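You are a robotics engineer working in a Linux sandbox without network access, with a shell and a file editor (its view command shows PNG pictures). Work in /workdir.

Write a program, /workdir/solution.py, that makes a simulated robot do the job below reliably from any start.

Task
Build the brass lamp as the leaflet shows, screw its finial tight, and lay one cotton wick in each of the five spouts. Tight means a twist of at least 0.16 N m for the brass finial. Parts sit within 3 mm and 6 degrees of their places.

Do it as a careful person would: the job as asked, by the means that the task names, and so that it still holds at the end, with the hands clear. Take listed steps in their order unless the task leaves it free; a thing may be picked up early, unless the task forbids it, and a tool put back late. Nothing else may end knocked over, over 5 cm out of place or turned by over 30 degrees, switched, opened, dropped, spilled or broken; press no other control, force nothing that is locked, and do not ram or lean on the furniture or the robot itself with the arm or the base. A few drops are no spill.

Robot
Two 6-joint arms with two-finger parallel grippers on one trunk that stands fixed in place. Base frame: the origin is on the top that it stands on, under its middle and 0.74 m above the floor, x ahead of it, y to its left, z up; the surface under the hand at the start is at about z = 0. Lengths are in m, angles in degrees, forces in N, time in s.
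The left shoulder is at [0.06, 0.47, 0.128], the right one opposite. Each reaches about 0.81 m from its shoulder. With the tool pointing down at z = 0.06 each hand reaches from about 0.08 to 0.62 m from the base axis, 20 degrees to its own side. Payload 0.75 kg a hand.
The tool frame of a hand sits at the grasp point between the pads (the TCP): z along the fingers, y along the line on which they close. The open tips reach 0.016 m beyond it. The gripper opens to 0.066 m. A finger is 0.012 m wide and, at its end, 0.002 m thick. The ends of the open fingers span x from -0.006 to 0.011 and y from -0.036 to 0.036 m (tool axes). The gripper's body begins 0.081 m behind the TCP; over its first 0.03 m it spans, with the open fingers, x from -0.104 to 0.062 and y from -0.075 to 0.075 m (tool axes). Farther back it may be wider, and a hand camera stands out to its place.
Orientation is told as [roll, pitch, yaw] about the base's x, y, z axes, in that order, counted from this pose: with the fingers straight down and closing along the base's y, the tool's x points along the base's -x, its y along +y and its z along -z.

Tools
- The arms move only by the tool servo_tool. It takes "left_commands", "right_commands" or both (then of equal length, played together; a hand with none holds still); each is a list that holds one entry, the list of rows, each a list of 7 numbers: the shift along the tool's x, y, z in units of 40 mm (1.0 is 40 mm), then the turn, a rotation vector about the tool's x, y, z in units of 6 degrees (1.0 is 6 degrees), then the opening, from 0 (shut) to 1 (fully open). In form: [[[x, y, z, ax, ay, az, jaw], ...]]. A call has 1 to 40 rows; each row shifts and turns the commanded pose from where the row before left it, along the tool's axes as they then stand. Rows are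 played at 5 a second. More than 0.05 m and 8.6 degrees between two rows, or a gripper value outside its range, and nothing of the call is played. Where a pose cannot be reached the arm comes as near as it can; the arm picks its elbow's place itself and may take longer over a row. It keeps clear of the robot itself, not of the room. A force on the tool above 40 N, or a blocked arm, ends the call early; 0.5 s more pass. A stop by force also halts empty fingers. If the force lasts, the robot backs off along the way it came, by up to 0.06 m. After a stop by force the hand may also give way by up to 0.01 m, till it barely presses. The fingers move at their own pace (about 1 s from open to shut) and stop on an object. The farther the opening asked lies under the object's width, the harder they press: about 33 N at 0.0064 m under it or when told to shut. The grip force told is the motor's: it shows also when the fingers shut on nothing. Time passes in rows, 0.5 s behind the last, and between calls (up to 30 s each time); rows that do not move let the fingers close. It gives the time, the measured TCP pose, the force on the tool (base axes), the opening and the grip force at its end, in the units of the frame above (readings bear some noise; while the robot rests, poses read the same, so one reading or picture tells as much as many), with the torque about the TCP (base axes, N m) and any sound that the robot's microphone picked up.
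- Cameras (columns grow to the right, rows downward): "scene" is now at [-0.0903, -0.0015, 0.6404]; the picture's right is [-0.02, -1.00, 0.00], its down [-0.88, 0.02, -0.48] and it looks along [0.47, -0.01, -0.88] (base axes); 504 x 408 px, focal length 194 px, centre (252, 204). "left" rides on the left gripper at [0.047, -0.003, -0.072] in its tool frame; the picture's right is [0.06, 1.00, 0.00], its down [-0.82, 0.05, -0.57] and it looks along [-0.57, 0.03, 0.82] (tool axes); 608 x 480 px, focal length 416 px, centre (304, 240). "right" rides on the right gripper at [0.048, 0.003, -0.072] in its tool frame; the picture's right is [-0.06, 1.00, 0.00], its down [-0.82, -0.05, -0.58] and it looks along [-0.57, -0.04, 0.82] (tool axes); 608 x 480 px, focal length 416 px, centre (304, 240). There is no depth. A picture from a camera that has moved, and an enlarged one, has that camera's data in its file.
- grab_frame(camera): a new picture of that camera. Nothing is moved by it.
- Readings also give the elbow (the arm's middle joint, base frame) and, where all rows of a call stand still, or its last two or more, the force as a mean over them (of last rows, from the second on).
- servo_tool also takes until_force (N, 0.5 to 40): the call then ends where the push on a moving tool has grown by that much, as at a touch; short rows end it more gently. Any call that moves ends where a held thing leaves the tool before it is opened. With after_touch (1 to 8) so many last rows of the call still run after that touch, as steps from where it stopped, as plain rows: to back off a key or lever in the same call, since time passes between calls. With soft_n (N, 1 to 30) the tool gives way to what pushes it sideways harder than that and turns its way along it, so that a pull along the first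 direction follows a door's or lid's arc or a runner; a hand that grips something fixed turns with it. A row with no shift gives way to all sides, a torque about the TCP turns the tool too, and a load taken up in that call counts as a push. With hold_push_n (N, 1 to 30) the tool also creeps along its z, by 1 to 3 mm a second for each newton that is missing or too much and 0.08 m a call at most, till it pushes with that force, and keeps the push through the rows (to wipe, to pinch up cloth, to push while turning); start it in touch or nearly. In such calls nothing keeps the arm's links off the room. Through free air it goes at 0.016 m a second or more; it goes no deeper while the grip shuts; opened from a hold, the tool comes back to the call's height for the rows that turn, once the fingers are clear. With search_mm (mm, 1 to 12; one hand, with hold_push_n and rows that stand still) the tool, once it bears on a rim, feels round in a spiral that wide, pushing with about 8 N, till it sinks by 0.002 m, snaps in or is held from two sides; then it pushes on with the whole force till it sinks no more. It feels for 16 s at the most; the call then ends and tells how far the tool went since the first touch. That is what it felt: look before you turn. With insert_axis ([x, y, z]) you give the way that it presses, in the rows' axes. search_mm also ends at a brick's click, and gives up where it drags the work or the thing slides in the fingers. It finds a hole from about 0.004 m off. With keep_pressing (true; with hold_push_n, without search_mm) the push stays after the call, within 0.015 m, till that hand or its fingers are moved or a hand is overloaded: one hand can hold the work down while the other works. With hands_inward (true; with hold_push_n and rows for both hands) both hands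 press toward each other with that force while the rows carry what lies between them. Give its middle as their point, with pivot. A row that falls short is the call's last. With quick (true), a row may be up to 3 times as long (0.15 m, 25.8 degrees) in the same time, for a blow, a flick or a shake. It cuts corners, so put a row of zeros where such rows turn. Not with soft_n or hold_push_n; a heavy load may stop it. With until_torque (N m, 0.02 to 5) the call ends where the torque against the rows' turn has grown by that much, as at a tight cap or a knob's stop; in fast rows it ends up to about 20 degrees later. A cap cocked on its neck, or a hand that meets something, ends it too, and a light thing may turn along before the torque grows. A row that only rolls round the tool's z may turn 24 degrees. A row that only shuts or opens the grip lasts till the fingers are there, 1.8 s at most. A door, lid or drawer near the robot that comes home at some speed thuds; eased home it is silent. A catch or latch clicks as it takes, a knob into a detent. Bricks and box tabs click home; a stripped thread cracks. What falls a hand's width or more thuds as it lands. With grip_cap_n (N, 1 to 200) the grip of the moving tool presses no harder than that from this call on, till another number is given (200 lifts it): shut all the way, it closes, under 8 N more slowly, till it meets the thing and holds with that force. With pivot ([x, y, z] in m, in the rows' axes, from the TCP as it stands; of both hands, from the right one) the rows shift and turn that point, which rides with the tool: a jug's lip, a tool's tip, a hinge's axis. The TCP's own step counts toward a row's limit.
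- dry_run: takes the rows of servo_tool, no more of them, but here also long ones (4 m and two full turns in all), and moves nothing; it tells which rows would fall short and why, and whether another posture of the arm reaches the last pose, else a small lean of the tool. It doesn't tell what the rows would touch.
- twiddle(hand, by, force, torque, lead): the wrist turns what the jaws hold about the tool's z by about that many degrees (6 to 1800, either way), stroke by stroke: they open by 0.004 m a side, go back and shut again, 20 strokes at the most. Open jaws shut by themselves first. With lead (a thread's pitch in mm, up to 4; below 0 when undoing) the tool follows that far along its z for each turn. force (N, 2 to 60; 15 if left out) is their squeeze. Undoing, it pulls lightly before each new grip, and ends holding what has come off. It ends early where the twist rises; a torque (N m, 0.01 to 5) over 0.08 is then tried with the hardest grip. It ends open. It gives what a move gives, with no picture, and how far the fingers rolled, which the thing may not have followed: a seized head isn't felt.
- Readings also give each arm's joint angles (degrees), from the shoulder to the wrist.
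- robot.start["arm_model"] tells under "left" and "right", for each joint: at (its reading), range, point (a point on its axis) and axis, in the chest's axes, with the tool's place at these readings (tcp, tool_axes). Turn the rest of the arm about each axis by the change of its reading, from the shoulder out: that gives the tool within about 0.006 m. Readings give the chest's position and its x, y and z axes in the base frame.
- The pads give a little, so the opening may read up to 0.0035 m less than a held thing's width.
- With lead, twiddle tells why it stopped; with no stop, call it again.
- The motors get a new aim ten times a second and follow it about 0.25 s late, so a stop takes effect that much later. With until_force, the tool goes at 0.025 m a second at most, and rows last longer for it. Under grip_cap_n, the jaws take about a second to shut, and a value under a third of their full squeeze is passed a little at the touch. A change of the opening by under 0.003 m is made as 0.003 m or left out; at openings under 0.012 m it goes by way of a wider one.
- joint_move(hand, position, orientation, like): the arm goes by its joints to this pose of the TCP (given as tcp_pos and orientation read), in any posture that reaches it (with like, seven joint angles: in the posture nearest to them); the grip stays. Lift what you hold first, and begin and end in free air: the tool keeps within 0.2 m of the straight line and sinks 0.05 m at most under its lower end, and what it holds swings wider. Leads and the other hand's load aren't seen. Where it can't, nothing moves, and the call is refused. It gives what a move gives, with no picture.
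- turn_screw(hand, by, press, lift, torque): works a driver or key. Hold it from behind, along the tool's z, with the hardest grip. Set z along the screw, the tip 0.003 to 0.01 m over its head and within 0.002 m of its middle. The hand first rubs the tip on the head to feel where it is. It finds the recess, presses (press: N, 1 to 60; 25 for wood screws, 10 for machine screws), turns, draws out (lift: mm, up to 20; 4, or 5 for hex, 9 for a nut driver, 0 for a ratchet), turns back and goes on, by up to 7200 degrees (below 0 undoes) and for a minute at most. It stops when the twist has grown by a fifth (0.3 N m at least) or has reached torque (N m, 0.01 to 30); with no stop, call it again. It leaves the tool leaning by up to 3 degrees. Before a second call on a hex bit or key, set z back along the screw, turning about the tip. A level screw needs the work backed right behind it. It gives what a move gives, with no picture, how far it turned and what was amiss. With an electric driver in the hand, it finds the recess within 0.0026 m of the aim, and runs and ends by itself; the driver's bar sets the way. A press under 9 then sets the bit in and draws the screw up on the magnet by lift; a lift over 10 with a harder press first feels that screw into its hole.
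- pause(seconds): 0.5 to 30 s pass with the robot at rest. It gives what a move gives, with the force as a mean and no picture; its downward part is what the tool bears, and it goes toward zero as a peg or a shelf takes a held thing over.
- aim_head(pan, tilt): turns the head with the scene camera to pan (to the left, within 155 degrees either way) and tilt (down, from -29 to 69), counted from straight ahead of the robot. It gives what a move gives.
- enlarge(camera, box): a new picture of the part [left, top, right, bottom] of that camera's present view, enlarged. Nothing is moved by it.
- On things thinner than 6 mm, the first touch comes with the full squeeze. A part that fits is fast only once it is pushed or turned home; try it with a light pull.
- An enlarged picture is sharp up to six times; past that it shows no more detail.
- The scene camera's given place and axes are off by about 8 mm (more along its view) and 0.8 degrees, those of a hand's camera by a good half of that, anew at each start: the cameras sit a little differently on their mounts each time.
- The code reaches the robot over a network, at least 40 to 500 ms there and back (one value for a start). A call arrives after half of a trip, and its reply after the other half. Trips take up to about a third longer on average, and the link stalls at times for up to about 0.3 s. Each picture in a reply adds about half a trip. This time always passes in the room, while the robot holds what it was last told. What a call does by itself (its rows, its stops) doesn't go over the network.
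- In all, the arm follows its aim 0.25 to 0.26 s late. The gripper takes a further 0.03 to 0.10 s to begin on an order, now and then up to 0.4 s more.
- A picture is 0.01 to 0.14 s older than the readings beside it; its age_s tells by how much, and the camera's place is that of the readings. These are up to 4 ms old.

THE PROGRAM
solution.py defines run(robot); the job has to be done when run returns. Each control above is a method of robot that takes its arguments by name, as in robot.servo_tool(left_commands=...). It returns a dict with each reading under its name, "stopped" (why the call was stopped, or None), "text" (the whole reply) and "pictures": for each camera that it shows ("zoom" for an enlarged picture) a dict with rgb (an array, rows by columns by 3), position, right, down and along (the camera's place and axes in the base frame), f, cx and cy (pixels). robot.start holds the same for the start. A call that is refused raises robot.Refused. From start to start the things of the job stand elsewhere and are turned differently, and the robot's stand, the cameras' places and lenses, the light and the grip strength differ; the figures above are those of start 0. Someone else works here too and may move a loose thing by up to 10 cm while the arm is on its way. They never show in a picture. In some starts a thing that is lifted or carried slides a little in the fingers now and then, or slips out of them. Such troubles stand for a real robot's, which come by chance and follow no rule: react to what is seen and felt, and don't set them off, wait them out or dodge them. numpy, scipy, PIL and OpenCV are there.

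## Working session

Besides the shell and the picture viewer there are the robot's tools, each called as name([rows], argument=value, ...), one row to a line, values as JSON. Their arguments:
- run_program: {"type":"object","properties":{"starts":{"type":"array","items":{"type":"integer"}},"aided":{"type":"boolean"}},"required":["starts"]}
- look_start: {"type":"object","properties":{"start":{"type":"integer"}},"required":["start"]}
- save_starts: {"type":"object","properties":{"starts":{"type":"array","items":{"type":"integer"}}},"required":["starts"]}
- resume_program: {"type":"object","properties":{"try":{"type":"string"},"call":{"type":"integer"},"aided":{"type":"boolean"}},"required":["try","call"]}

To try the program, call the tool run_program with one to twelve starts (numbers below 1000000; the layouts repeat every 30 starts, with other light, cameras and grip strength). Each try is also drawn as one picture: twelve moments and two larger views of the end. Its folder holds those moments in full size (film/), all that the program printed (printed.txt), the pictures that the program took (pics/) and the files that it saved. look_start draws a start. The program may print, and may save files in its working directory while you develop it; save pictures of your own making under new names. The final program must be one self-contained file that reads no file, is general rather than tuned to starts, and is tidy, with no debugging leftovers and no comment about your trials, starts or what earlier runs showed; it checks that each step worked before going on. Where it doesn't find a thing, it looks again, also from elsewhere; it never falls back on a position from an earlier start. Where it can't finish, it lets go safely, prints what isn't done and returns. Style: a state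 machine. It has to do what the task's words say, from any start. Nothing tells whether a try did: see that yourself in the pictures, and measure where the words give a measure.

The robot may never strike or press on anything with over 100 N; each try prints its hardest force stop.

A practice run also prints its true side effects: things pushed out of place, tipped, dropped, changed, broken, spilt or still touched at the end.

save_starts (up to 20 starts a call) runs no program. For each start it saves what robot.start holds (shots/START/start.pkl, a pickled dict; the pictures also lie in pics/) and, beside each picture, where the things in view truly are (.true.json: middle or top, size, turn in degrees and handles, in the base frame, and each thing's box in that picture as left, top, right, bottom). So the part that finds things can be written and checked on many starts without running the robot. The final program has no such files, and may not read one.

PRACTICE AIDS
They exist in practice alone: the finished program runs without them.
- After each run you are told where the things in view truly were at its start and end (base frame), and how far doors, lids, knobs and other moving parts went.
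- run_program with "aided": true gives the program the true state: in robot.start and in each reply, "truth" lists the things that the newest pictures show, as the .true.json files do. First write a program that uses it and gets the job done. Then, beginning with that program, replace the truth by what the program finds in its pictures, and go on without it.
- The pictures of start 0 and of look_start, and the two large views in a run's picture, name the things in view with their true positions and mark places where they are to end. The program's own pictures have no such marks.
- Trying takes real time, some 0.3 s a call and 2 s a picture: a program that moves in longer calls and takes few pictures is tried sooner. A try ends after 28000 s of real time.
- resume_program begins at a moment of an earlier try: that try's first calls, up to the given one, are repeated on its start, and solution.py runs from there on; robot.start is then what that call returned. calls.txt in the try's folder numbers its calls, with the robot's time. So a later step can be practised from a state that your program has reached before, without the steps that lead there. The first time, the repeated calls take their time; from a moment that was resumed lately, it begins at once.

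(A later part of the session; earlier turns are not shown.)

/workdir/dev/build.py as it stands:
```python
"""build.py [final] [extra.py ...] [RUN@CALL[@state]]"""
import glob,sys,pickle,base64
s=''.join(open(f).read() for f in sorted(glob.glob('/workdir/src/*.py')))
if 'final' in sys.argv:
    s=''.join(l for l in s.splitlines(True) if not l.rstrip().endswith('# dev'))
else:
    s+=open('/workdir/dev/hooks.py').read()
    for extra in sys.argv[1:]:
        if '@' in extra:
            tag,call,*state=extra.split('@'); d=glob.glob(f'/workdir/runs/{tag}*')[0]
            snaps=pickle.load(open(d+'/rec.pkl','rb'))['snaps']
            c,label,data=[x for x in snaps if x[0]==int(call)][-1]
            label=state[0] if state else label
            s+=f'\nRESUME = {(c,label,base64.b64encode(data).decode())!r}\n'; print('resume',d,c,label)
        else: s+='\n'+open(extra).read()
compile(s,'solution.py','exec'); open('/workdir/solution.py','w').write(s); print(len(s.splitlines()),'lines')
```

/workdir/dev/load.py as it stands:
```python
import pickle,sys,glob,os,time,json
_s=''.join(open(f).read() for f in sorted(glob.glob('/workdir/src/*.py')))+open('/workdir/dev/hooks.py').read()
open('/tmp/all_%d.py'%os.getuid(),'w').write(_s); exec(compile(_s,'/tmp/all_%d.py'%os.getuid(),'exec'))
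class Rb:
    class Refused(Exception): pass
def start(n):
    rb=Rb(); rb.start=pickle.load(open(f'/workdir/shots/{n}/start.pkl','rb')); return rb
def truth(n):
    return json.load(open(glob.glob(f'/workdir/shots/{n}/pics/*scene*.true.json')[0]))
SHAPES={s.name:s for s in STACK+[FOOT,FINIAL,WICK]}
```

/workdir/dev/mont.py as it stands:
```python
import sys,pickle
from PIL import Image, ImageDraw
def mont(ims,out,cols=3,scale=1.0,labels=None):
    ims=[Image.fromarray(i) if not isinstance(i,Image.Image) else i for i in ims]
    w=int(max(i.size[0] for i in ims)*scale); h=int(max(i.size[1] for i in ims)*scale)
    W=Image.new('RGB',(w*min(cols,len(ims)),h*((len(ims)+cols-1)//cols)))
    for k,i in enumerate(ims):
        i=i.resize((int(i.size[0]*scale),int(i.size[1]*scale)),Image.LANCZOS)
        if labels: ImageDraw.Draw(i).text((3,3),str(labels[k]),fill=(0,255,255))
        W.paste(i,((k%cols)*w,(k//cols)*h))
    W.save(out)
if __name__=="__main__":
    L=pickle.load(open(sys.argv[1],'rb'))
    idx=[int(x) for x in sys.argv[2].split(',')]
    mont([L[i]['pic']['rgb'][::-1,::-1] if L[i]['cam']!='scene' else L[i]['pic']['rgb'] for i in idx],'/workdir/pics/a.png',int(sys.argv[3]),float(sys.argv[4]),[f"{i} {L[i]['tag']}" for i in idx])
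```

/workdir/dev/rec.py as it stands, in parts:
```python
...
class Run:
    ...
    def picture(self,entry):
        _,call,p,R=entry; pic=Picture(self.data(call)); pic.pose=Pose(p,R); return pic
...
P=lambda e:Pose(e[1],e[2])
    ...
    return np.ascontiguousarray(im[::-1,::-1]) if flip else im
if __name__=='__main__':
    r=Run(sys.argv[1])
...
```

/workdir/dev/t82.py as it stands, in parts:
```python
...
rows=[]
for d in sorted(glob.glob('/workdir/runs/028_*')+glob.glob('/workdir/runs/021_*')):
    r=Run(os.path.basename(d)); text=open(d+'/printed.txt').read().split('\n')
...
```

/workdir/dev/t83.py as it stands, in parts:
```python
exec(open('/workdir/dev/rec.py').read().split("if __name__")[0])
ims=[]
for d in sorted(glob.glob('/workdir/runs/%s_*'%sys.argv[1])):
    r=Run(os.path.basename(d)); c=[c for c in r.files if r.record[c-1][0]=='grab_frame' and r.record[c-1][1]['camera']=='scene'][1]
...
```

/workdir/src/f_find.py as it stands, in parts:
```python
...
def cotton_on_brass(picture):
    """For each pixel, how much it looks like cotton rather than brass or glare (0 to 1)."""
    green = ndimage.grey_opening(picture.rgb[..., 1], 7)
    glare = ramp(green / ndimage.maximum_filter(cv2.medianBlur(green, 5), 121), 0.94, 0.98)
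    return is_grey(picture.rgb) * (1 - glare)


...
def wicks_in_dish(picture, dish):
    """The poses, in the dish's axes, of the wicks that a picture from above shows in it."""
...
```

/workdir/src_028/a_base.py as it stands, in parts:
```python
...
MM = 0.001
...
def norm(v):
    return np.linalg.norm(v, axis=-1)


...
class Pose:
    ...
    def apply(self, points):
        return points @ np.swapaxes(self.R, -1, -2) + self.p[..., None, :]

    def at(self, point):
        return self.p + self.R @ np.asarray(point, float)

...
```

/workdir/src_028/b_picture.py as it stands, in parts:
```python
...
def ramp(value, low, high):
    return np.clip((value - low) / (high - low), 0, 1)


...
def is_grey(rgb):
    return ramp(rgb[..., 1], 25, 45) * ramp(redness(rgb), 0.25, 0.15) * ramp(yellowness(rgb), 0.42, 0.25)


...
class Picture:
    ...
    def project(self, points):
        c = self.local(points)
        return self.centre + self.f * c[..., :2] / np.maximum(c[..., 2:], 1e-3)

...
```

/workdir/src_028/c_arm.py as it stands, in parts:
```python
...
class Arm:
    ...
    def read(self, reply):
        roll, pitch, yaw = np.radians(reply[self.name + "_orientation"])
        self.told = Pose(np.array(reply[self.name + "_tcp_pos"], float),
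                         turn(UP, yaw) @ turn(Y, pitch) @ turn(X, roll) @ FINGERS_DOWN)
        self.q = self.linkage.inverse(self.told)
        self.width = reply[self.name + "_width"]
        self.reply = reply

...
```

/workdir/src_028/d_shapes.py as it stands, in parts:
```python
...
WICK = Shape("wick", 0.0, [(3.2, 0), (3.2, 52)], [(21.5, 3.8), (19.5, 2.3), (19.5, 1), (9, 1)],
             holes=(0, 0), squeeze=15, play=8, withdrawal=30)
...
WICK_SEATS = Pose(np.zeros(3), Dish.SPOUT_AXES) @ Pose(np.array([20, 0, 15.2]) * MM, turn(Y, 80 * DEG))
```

View /workdir/pics/mockw.png

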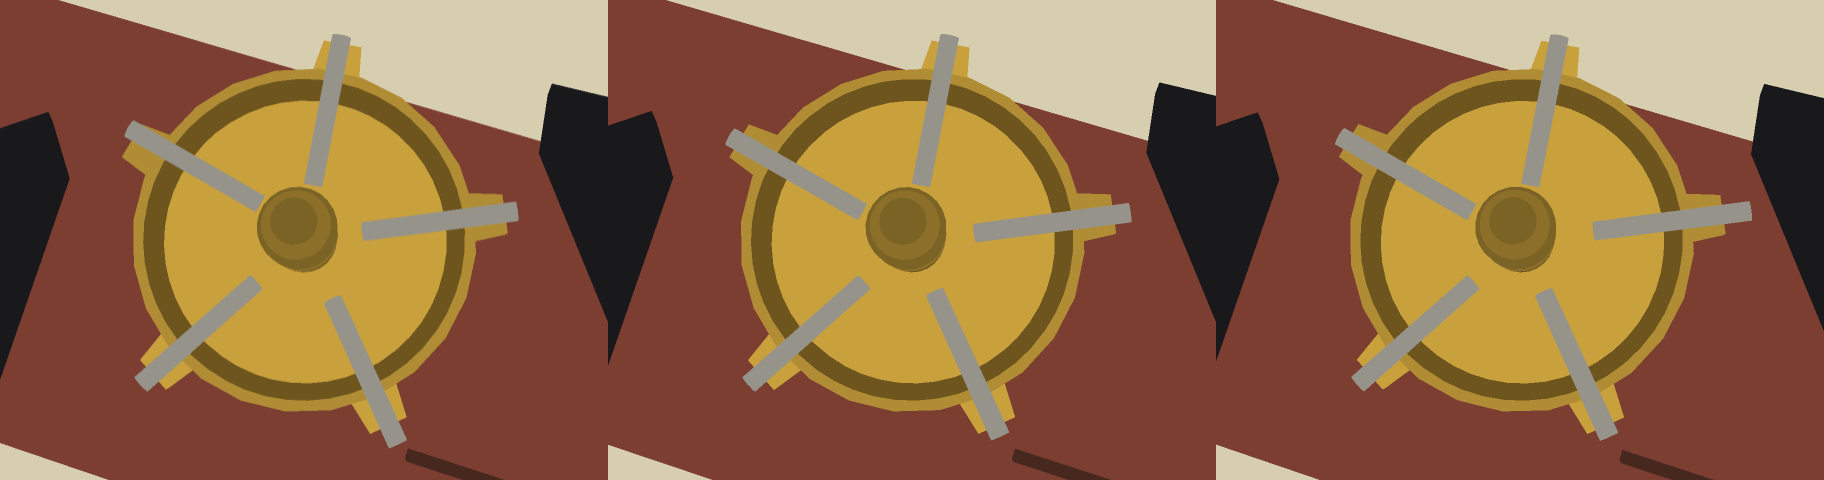

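```bash
cd /workdir; cat > dev/t84.py <<'EOF'
exec(open('/workdir/dev/rec.py').read().split("if __name__")[0])
ims=[];labels=[]
for d in sorted(glob.glob('/workdir/runs/028_*')+glob.glob('/workdir/runs/021_*')):
    r=Run(os.path.basename(d))
    es=[e for e in r.kept if e.get('kind')=='dish' and r.record[e['call']-1][0]=='enlarge']
    if not es: continue
    e=es[-1]; pic=r.picture(e['picture']); dish=P(e['fit'])
    green = ndimage.grey_opening(pic.rgb[..., 1], 7)
    glare = ramp(green / ndimage.maximum_filter(cv2.medianBlur(green, 5), 121), 0.94, 0.98)
    out=[]
    for w in wicks_in_dish(pic,dish):
        p=dish@w; pts=p.apply(np.array([[a*MM,b*MM,z*MM] for a in(-1.5,0,1.5) for b in(-1.5,0,1.5) for z in np.arange(WICK.height/MM-8,WICK.height/MM+3,1.0)]))
        px=np.clip(np.rint(pic.project(pts)).astype(int),0,pic.size-1); out.append(round(float(glare[px[:,1],px[:,0]].mean()),2))
    print(d[-2:],out,flush=True)
    ims.append(np.uint8(np.repeat(cotton_on_brass(pic)[...,None],3,2)*255*0.6+pic.rgb*0.4)); labels.append(d[-2:])
mont(ims,'/workdir/pics/glare.png',6,0.5,labels)
EOF
python dev/t84.py 2>&1 | grep -v "wick score"
```

```text
60 [0.0, 0.0, 0.0, 0.0, 0.0]
62 [0.0, 0.0, 0.0, 0.0, 0.0]
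63 [0.0, 0.15, 0.24, 0.25, 0.0]
64 [0.0, 0.0, 0.21, 0.0, 0.39]
65 [0.0, 0.18, 0.21, 0.0, 0.09]
66 [0.0, 0.0, 0.0, 0.0, 0.48]
67 [0.0, 0.0, 0.04, 0.0, 0.0]
68 [0.09, 0.0, 0.22, 0.0, 0.0]
70 [0.0, 0.0, 0.0, 0.0, 0.0]
71 [0.0, 0.0, 0.0, 0.0, 0.19]
74 [0.0, 0.0, 0.0, 0.0, 0.0]
75 [0.0, 0.0, 0.0, 0.0]
76 [0.0, 0.29, 0.0, 0.0, 0.0]
77 [0.24, 0.26, 0.0, 0.0, 0.0]
78 [0.0, 0.0, 0.0, 0.0, 0.0]
80 [0.0, 0.0, 0.0, 0.16, 0.0]
81 [0.02, 0.0, 0.08, 0.09, 0.01]
83 [0.2, 0.0, 0.0, 0.0, 0.0]
84 [0.0, 0.25, 0.0, 0.0, 0.08]
85 [0.05, 0.19, 0.04, 0.27, 0.0]
86 [0.02, 0.0, 0.0, 0.16, 0.04]
87 [0.0, 0.0, 0.0, 0.0, 0.0]
88 [0.0, 0.0, 0.23, 0.0, 0.04]
89 [0.0, 0.25, 0.24, 0.22, 0.0]
```

View /workdir/pics/glare.png

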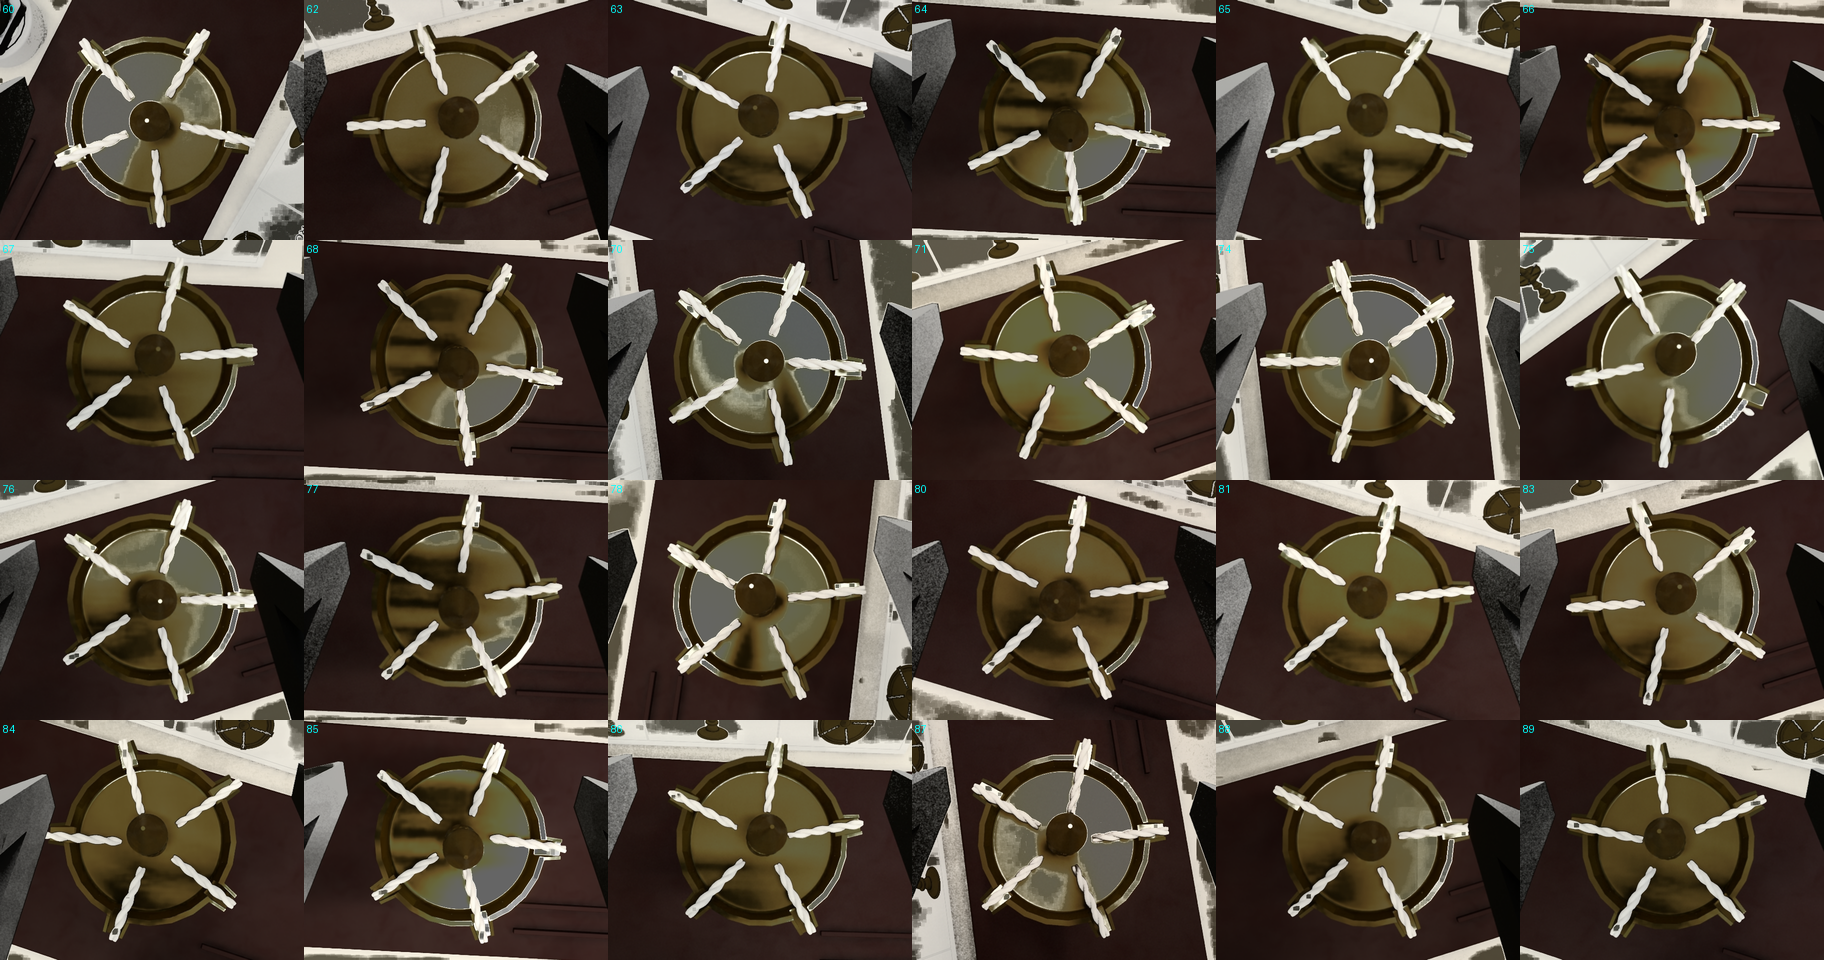

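```bash
cd /workdir; grep -l "wicks_in_dish" dev/t*.py | xargs ls -t | head -4; f=$(grep -l "wicks_in_dish" dev/t*.py | xargs ls -t | sed -n 2p); echo $f; cat $f | cut -c1-250; ls runs/028_start76 | head -20; cat dev/wk.py | head -30 | cut -c1-200
```

```text
dev/t84.py
dev/t43.py
dev/t39.py
dev/t43.py
exec(open('/workdir/dev/rec.py').read().split("if __name__")[0])
def log(*a): pass
L=pickle.load(open('/tmp/lays_016.pkl','rb')); D=pickle.load(open('/tmp/tops_016.pkl','rb')); E=[]; runs={}; tops={}
for d in L:
    later=[t for t in D if t['tag']==d['tag'] and t['entry']['call']>d['call']]
    if not later: continue
    t=later[0]; key=(t['tag'],t['entry']['call'])
    if any(x['tag']==d['tag'] and d['call']<x['call']<key[1] and x['rad']@d['rad']>0.9 for x in L): continue
    if key not in tops:
        e=t['entry']; p=Picture(t['data']); p.pose=Pose(*e['picture'][2:])
        fit=fit_part(DISH.bowl_outline,p,P(e['pose']),spread(4*MM*np.array([1,1,0.6]),np.array([0.4*DEG,0.4*DEG,3*DEG])),8*MM,e['screen'])
        tops[key]=list(wicks_in_dish(p,fit.pose))
    if d['tag'] not in runs: runs={d['tag']:Run(d['tag'])}
    r=runs[d['tag']]; e=d['entry']; dish=Pose(*d['dish']); load=Pose(*d['load'])
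    c=min(k for k in r.files if k>e['call']); job=r.job(d['call']); arm=job.plan.arm
    p=Picture(r.data(c)); arm.q=arm.linkage.inverse(p.told@arm.calibration.told_mount.inverse()); p.pose=arm.calibration.camera(arm.q)
    screen=np.vstack([job.hand_screen(arm),job.finial_screen()])
    prior=spread(1.5*MM*np.array([1,1,0.6]),np.array([0.4*DEG,0.4*DEG,1*DEG]))
    f2=fit_part(DISH.bowl_outline,p,dish.shifted(d['bias1']),prior,3*MM,screen)
    p1=Picture(d['data']); p1.pose=Pose(*e['picture'][2:]); f1=fit_part(DISH.bowl_outline,p1,P(e['pose']),prior,3*MM,e['screen'])
    mid=load.at(WICK.middle); k=np.argmin(norm(WICK_SEATS.at(WICK.middle)-dish.inverse().at(mid-d['bias1']))); seat=WICK_SEATS[k]
    lat=lambda m:(m-seat.at(WICK.middle))@seat.R[:,1]/MM
    final=min(tops[key],key=lambda w:norm(w.at(WICK.middle)-seat.at(WICK.middle))).at(WICK.middle)
    row=[lat(dish.inverse().at(mid-d['bias1'])),lat(f1.pose.inverse().at(mid)),lat(f2.pose.inverse().at(mid)),lat(final)]
    roll=math.degrees(math.asin(arm.pose.R[2,1]))*np.sign(arm.pose.R[:,1]@dish.R@seat.R[:,1])
    print(d['tag'][4:],d['call'],'cam %3.0f roll %3.0f'%(d['cam']/MM,roll),np.array(row),'sup %.2f n %d'%(f2.support,f2.count),'r change %.1f z %.1f'%((f2.pose.inverse().at(mid)-f1.pose.inverse().at(mid))@seat.R[:,2]/MM,(f2.pose.inverse().at(mid)-f1.
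    if abs(roll)<5: E.append(row+[d['cam']])
E=np.array(E)
for s in (E[:,4]>0,E[:,4]<0): print(s.sum(),np.std(E[s,:4],0),np.std(E[s,3:4]-E[s,:3],0))
calls.txt
film
film.png
pics
printed.txt
rec.pkl
solution.py
"""wk.py RUNFOLDER [call] : wicks relative to the dish from the truth"""
import pickle,sys,glob,numpy as np
def show(T):
    dish=[t for t in T if 'dish' in t['name'].lower() or 'oil' in t['name']]
    f=[t for t in T if 'foot' in t['name']]
    if not f: return
    c=np.array(f[0]['centre'][:2])
    print('  dish',[(d['yaw'],d['tilt']) for d in dish],'foot',f[0]['yaw'],f[0]['centre'])
    for t in T:
        if 'wick' in t['name']:
            v=(np.array(t['centre'][:2])-c)*1000
            if np.linalg.norm(v)<90: print('   r %.1f az %.1f yaw %s tilt %s z %s'%(np.linalg.norm(v),np.degrees(np.arctan2(v[1],v[0])),t['yaw'],t['tilt'],t['foot_top_z']),t.get('size'))
if __name__=='__main__':
    d=pickle.load(open(glob.glob(f'/workdir/runs/{sys.argv[1]}')[0]+'/rec.pkl','rb')); r=d['record']
    for c in sys.argv[2:]:
        T=r[int(c)-1][2].get('truth') or []; print(c,[t['name'] for t in T][:3]); show(T)
```

```bash
cd /workdir; cat > dev/t85.py <<'EOF'
exec(open('/workdir/dev/rec.py').read().split("if __name__")[0])
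def log(*a): pass
old=cotton_on_brass
def broad(picture):
    green = ndimage.grey_opening(picture.rgb[..., 1], 7)
    glare = ramp(green / ndimage.maximum_filter(cv2.medianBlur(green, 5), 121), 0.94, 0.98)
    wide = ndimage.grey_opening(glare, 21)
    glare = np.minimum(glare, ndimage.maximum_filter(wide, 61))
    return is_grey(picture.rgb) * (1 - glare)
ims=[];labels=[];E=[]
for d in sorted(glob.glob('/workdir/runs/%s_*'%sys.argv[1])):
    r=Run(os.path.basename(d))
    for e in [e for e in r.kept if e.get('kind')=='dish' and r.record[e['call']-1][0]=='enlarge'][-3:]:
        pic=r.picture(e['picture']); dish=P(e['fit']); res=[]
        for f in (old,broad):
            cotton_on_brass=f; row=np.full(5,np.nan)
            for w in wicks_in_dish(pic,dish):
                k=np.argmin(norm(WICK_SEATS.at(WICK.middle)-w.at(WICK.middle))); row[k]=(w.at(WICK.middle)-WICK_SEATS[k].at(WICK.middle))@WICK_SEATS[k].axis/MM
            res.append(row)
        print(d[-2:],e['call'],res[0].round(1),(res[1]-res[0]).round(1),flush=True)
    ims.append(np.uint8(np.repeat(broad(pic)[...,None],3,2)*255*0.6+pic.rgb*0.4)); labels.append(d[-2:])
mont(ims,'/workdir/pics/glare%s.png'%sys.argv[1],6,0.5,labels)
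EOF
OMP_NUM_THREADS=1 python dev/t85.py 021 > /tmp/a21.txt 2>&1 & OMP_NUM_THREADS=1 python dev/t85.py 028 > /tmp/a28.txt 2>&1; wait; cat /tmp/a21.txt /tmp/a28.txt
```

```text
60 493 [ 1.5 -0.4  0.2 -0.1  1.1] [0. 0. 0. 0. 0.]
62 504 [ 0.5  0.4  1.8  0.6 -1.2] [ 0.   0.  -1.1  0.   0. ]
62 520 [ 0.5  0.4 -0.3  0.6 -1.2] [0. 0. 0. 0. 0.]
63 582 [ 0.  -0.3  2.1 -1.1 -0.9] [0. 0. 0. 0. 0.]
63 617 [ 0.  -0.3  2.3  0.3 -0.9] [0. 0. 0. 0. 0.]
63 638 [ 0.  -0.3 -0.5  0.3 -0.9] [0. 0. 0. 0. 0.]
64 444 [0.  3.5 0.6 2.  3.7] [ 0.  -0.5  0.3  0.   0. ]
64 476 [ 0.   0.8  0.6  1.6 -1.2] [0.  0.  0.3 0.  0. ]
65 525 [ 0.5 -0.1 -0.7  0.3  0.8] [0. 0. 0. 0. 0.]
66 472 [ 1.   0.8 -1.7  0.6  0.8] [0.  0.  0.3 0.  0. ]
66 490 [1.  0.8 0.2 0.2 0.8] [ 0.   0.  -0.4  0.4  0. ]
67 505 [ 3.5 -0.1 -0.2  1.   2.9] [0. 0. 0. 0. 0.]
67 525 [ 3.5 -0.1 -0.2  1.   3.2] [0. 0. 0. 0. 0.]
67 556 [ 0.  -0.1 -0.2  1.  -0.6] [0. 0. 0. 0. 0.]
68 429 [1.5 1.6 0.9 2.3 2.7] [0. 0. 0. 0. 0.]
68 462 [1.5 1.6 0.9 1.2 0.5] [0. 0. 0. 0. 0.]
70 443 [-0.5  0.  -0.8 -0.4 -0.1] [0.  0.  0.  0.  0.2]
71 519 [ 0.   0.7 -0.9  0.4 -0.6] [0.  0.  0.  0.4 0. ]
74 431 [ 0.5 -1.4 -0.9  0.5  0. ] [0. 0. 0. 0. 0.]
75 593 [0.5 nan 0.3 0.6 0.8] [ 0. nan  0.  0.  0.]
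75 613 [ 0.5  nan -0.1  1.6  0.8] [ 0. nan  0.  0.  0.]
75 616 [ 0.5  nan -0.1 -0.1  0.8] [ 0. nan  0.  0.  0.]
76 435 [ 0.5 -0.8 -0.3  0.8  1.1] [0. 0. 0. 0. 0.]
77 452 [0.5 0.2 0.3 0.3 0.5] [0. 0. 0. 0. 0.]
78 458 [ 0.5  0.7  0.1 -0.8  0.5] [ 0.   0.  -0.7  0.   0. ]
80 472 [-0.5  0.8 -0.2 -0.8  0.5] [0. 0. 0. 0. 0.]
81 512 [ 0.  -0.5 -0.4  0.7  0.5] [0.  0.  0.  0.3 0. ]
83 510 [ 0.5  0.5  2.3 -2.5  1.3] [0.  0.6 0.  0.  0. ]
83 542 [ 0.5  0.5  0.6 -0.1  1.3] [0. 0. 0. 0. 0.]
84 463 [ 0.5  0.2  1.  -1.4 -0.6] [0. 0. 0. 0. 0.]
85 453 [ 0.5  0.7 -0.6  0.  -0.8] [0. 0. 0. 0. 0.]
86 493 [ 0.   2.7 -0.2 -2.7 -0.5] [0. 0. 0. 0. 0.]
86 525 [ 0.  -2.5  0.1 -0.6 -0.5] [0. 0. 0. 0. 0.]
86 546 [ 0.  -0.9 -0.6 -0.6 -0.5] [0. 0. 0. 0. 0.]
87 543 [-0.5  2.9 -0.4 -1.1 -0.4] [0.  0.  0.7 0.  0. ]
87 562 [ 0.  -0.1 -0.4 -1.1 -0.3] [0.  0.  0.7 0.  0. ]
88 469 [-1.5  0.2 -0.2  0.2  0.2] [0.  0.  0.7 0.  0. ]
88 489 [ 0.5  0.7 -0.2  0.2  0.2] [ 0.  -0.5  0.7  0.   0. ]
89 464 [ 0.5 -0.1  1.8  0.9 -1.4] [0. 0. 0. 0. 0.]
89 486 [ 0.5 -0.8  0.8  0.2 -1.4] [0. 0. 0. 0. 0.]
```

```bash
cd /workdir; python dev/build.py final; awk 'length>110{print FILENAME": "FNR": "length}' solution.py; python -m pyflakes solution.py 2>&1 | head; grep -n "log(\|keep(\|snap(\|# dev\|open(\|truth\|pickle" solution.py; python - <<'EOF'
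import ast,re,builtins
s=open('/workdir/solution.py').read(); t=ast.parse(s)
names=[n.name for n in ast.walk(t) if isinstance(n,(ast.FunctionDef,ast.ClassDef))]
print([n for n in names if len(re.findall(r'\b'+n+r'\b',s))<2 and not n.startswith('__')])
EOF
rm -rf src_030; cp -r src src_030; cp solution.py dev/final_030.py; cp solution.py /tmp/final_check.py; grep -n "def sweep_table" -A16 solution.py; grep -n "def search" -A30 solution.py | head -34; sed -n 1,12p dev/t14.py | cut -c1-200
```

```text
2850 lines
python3.13: No module named pyflakes
155:    return np.log((rgb[..., 0] + 6) / (rgb[..., 1] + 6))
159:    return np.log((rgb[..., 1] + 6) / (rgb[..., 2] + 6))
275:        logs = np.log(strip + 12)
1478:    strip = ndimage.uniform_filter1d(np.log(picture.sample(picture.project(points)) + 12), 8, axis=0)
[]
2114:    def sweep_table(self):
2115-        """Looks over the open table for brass parts that aren't on the board."""
2116-        world = self.world
2117-        for x, y in ((-0.27, 0), (-0.27, 0.24), (-0.27, -0.24), (0, 0.44), (0, -0.44), (-0.25, 0.46),
2118-                     (-0.25, -0.46)):
2119-            if not world.unseen:
2120-                break
2121-            picture = self.look("scene", world.board.at([x, y, 0]), 0.17)
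2122-            for part in recognise([picture], world.unseen, world, world.parts):
2123-                if world.ground_height(part.middle) == 0 and world.parts_distance(part.middle[None]) > 8 * MM:
2124-                    world.loose.append(part)
2125-        return self.calibrate_arms
2126-
2127-    def find_foot(self, picture):
2128-        world = self.world
2129-        if world.foot:
2130-            screen = np.vstack([moved_balls(part.pose, part.shape.balls()) for part in world.built]
2155:    def search(self):
2156-        """Looks for the missing part with the hands' cameras, all over the work area."""
2157-        world, shape = self.world, self.missing
2158-        for arm in self.arms.values():
2159-            for x, y in ((0.05, 0.18), (-0.1, 0.2), (-0.16, 0.05), (0.1, 0.03), (0, 0.34), (-0.27, 0.22),
2160-                         (-0.05, 0.48)):
2161-                goal = plan_view(world, arm, world.board.at([x, y * arm.side, 0]), (-25, -10), (0.26, 0.32))
2162-                if goal is None:
2163-                    continue
2164-                arm.jaw = FULL_OPENING
2165-                self.travel(arm, goal)
2166-                picture = self.look(arm.name)
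2167-                if shape is WICK:
2168-                    self.note_wicks(picture)
2169-                else:
2170-                    world.loose += recognise([picture], world.unseen, world, world.parts)
2171-                if any(part.shape is shape for part in world.loose):
2172-                    return self.choose
2173-            self.park(arm)
2174-        if world.doubtful:
2175-            print(f"The {shape.name} is nowhere else, so it is taken to be on the rod.")
2176-            world.confirm()
2177-            return self.choose
2178-        self.setbacks += 2
2179-        raise Setback(f"the {shape.name} is nowhere to be seen")
2180-
2181-    # -------- choosing the next step
2182-
2183-    def choose(self):
2184-        """Finds the leaflet's next step and plans it."""
2185-        world = self.world
exec(open('/workdir/dev/load.py').read())
def true_world(n):
    T=truth(n)['things']; b=[t for t in T if 'board' in t['name']]; f=[t for t in T if 'foot' in t['name']][0]['centre']
    W=World(Pose.upright([*(b[0]['centre'][:2] if b else (f[0]-.025,f[1])),0.])); W.rails=np.array([-0.085,-0.175,0])
    W.foot=Part(FOOT,Pose.upright([f[0],f[1],0.012]))
    for t in T:
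        s=[s for s in SEATS if s.name in t['name']]
        if s:
            s=s[0]; tilt=t['tilt']*DEG; yaw=t['yaw']*DEG-math.pi/2
            if s is LARGE_COLLAR and tilt>0.1: yaw=math.pi
            R=turn(UP,yaw)@turn(Y,tilt); W.loose.append(Part(s,W.rested(s,Pose(np.array(t['centre'])-R@s.middle,R))))
    for k in range(5): W.loose.append(Part(WICK,Pose.along(W.board.at([-0.085-0.026,-0.105-0.035*k,0.0232]),X)))
```

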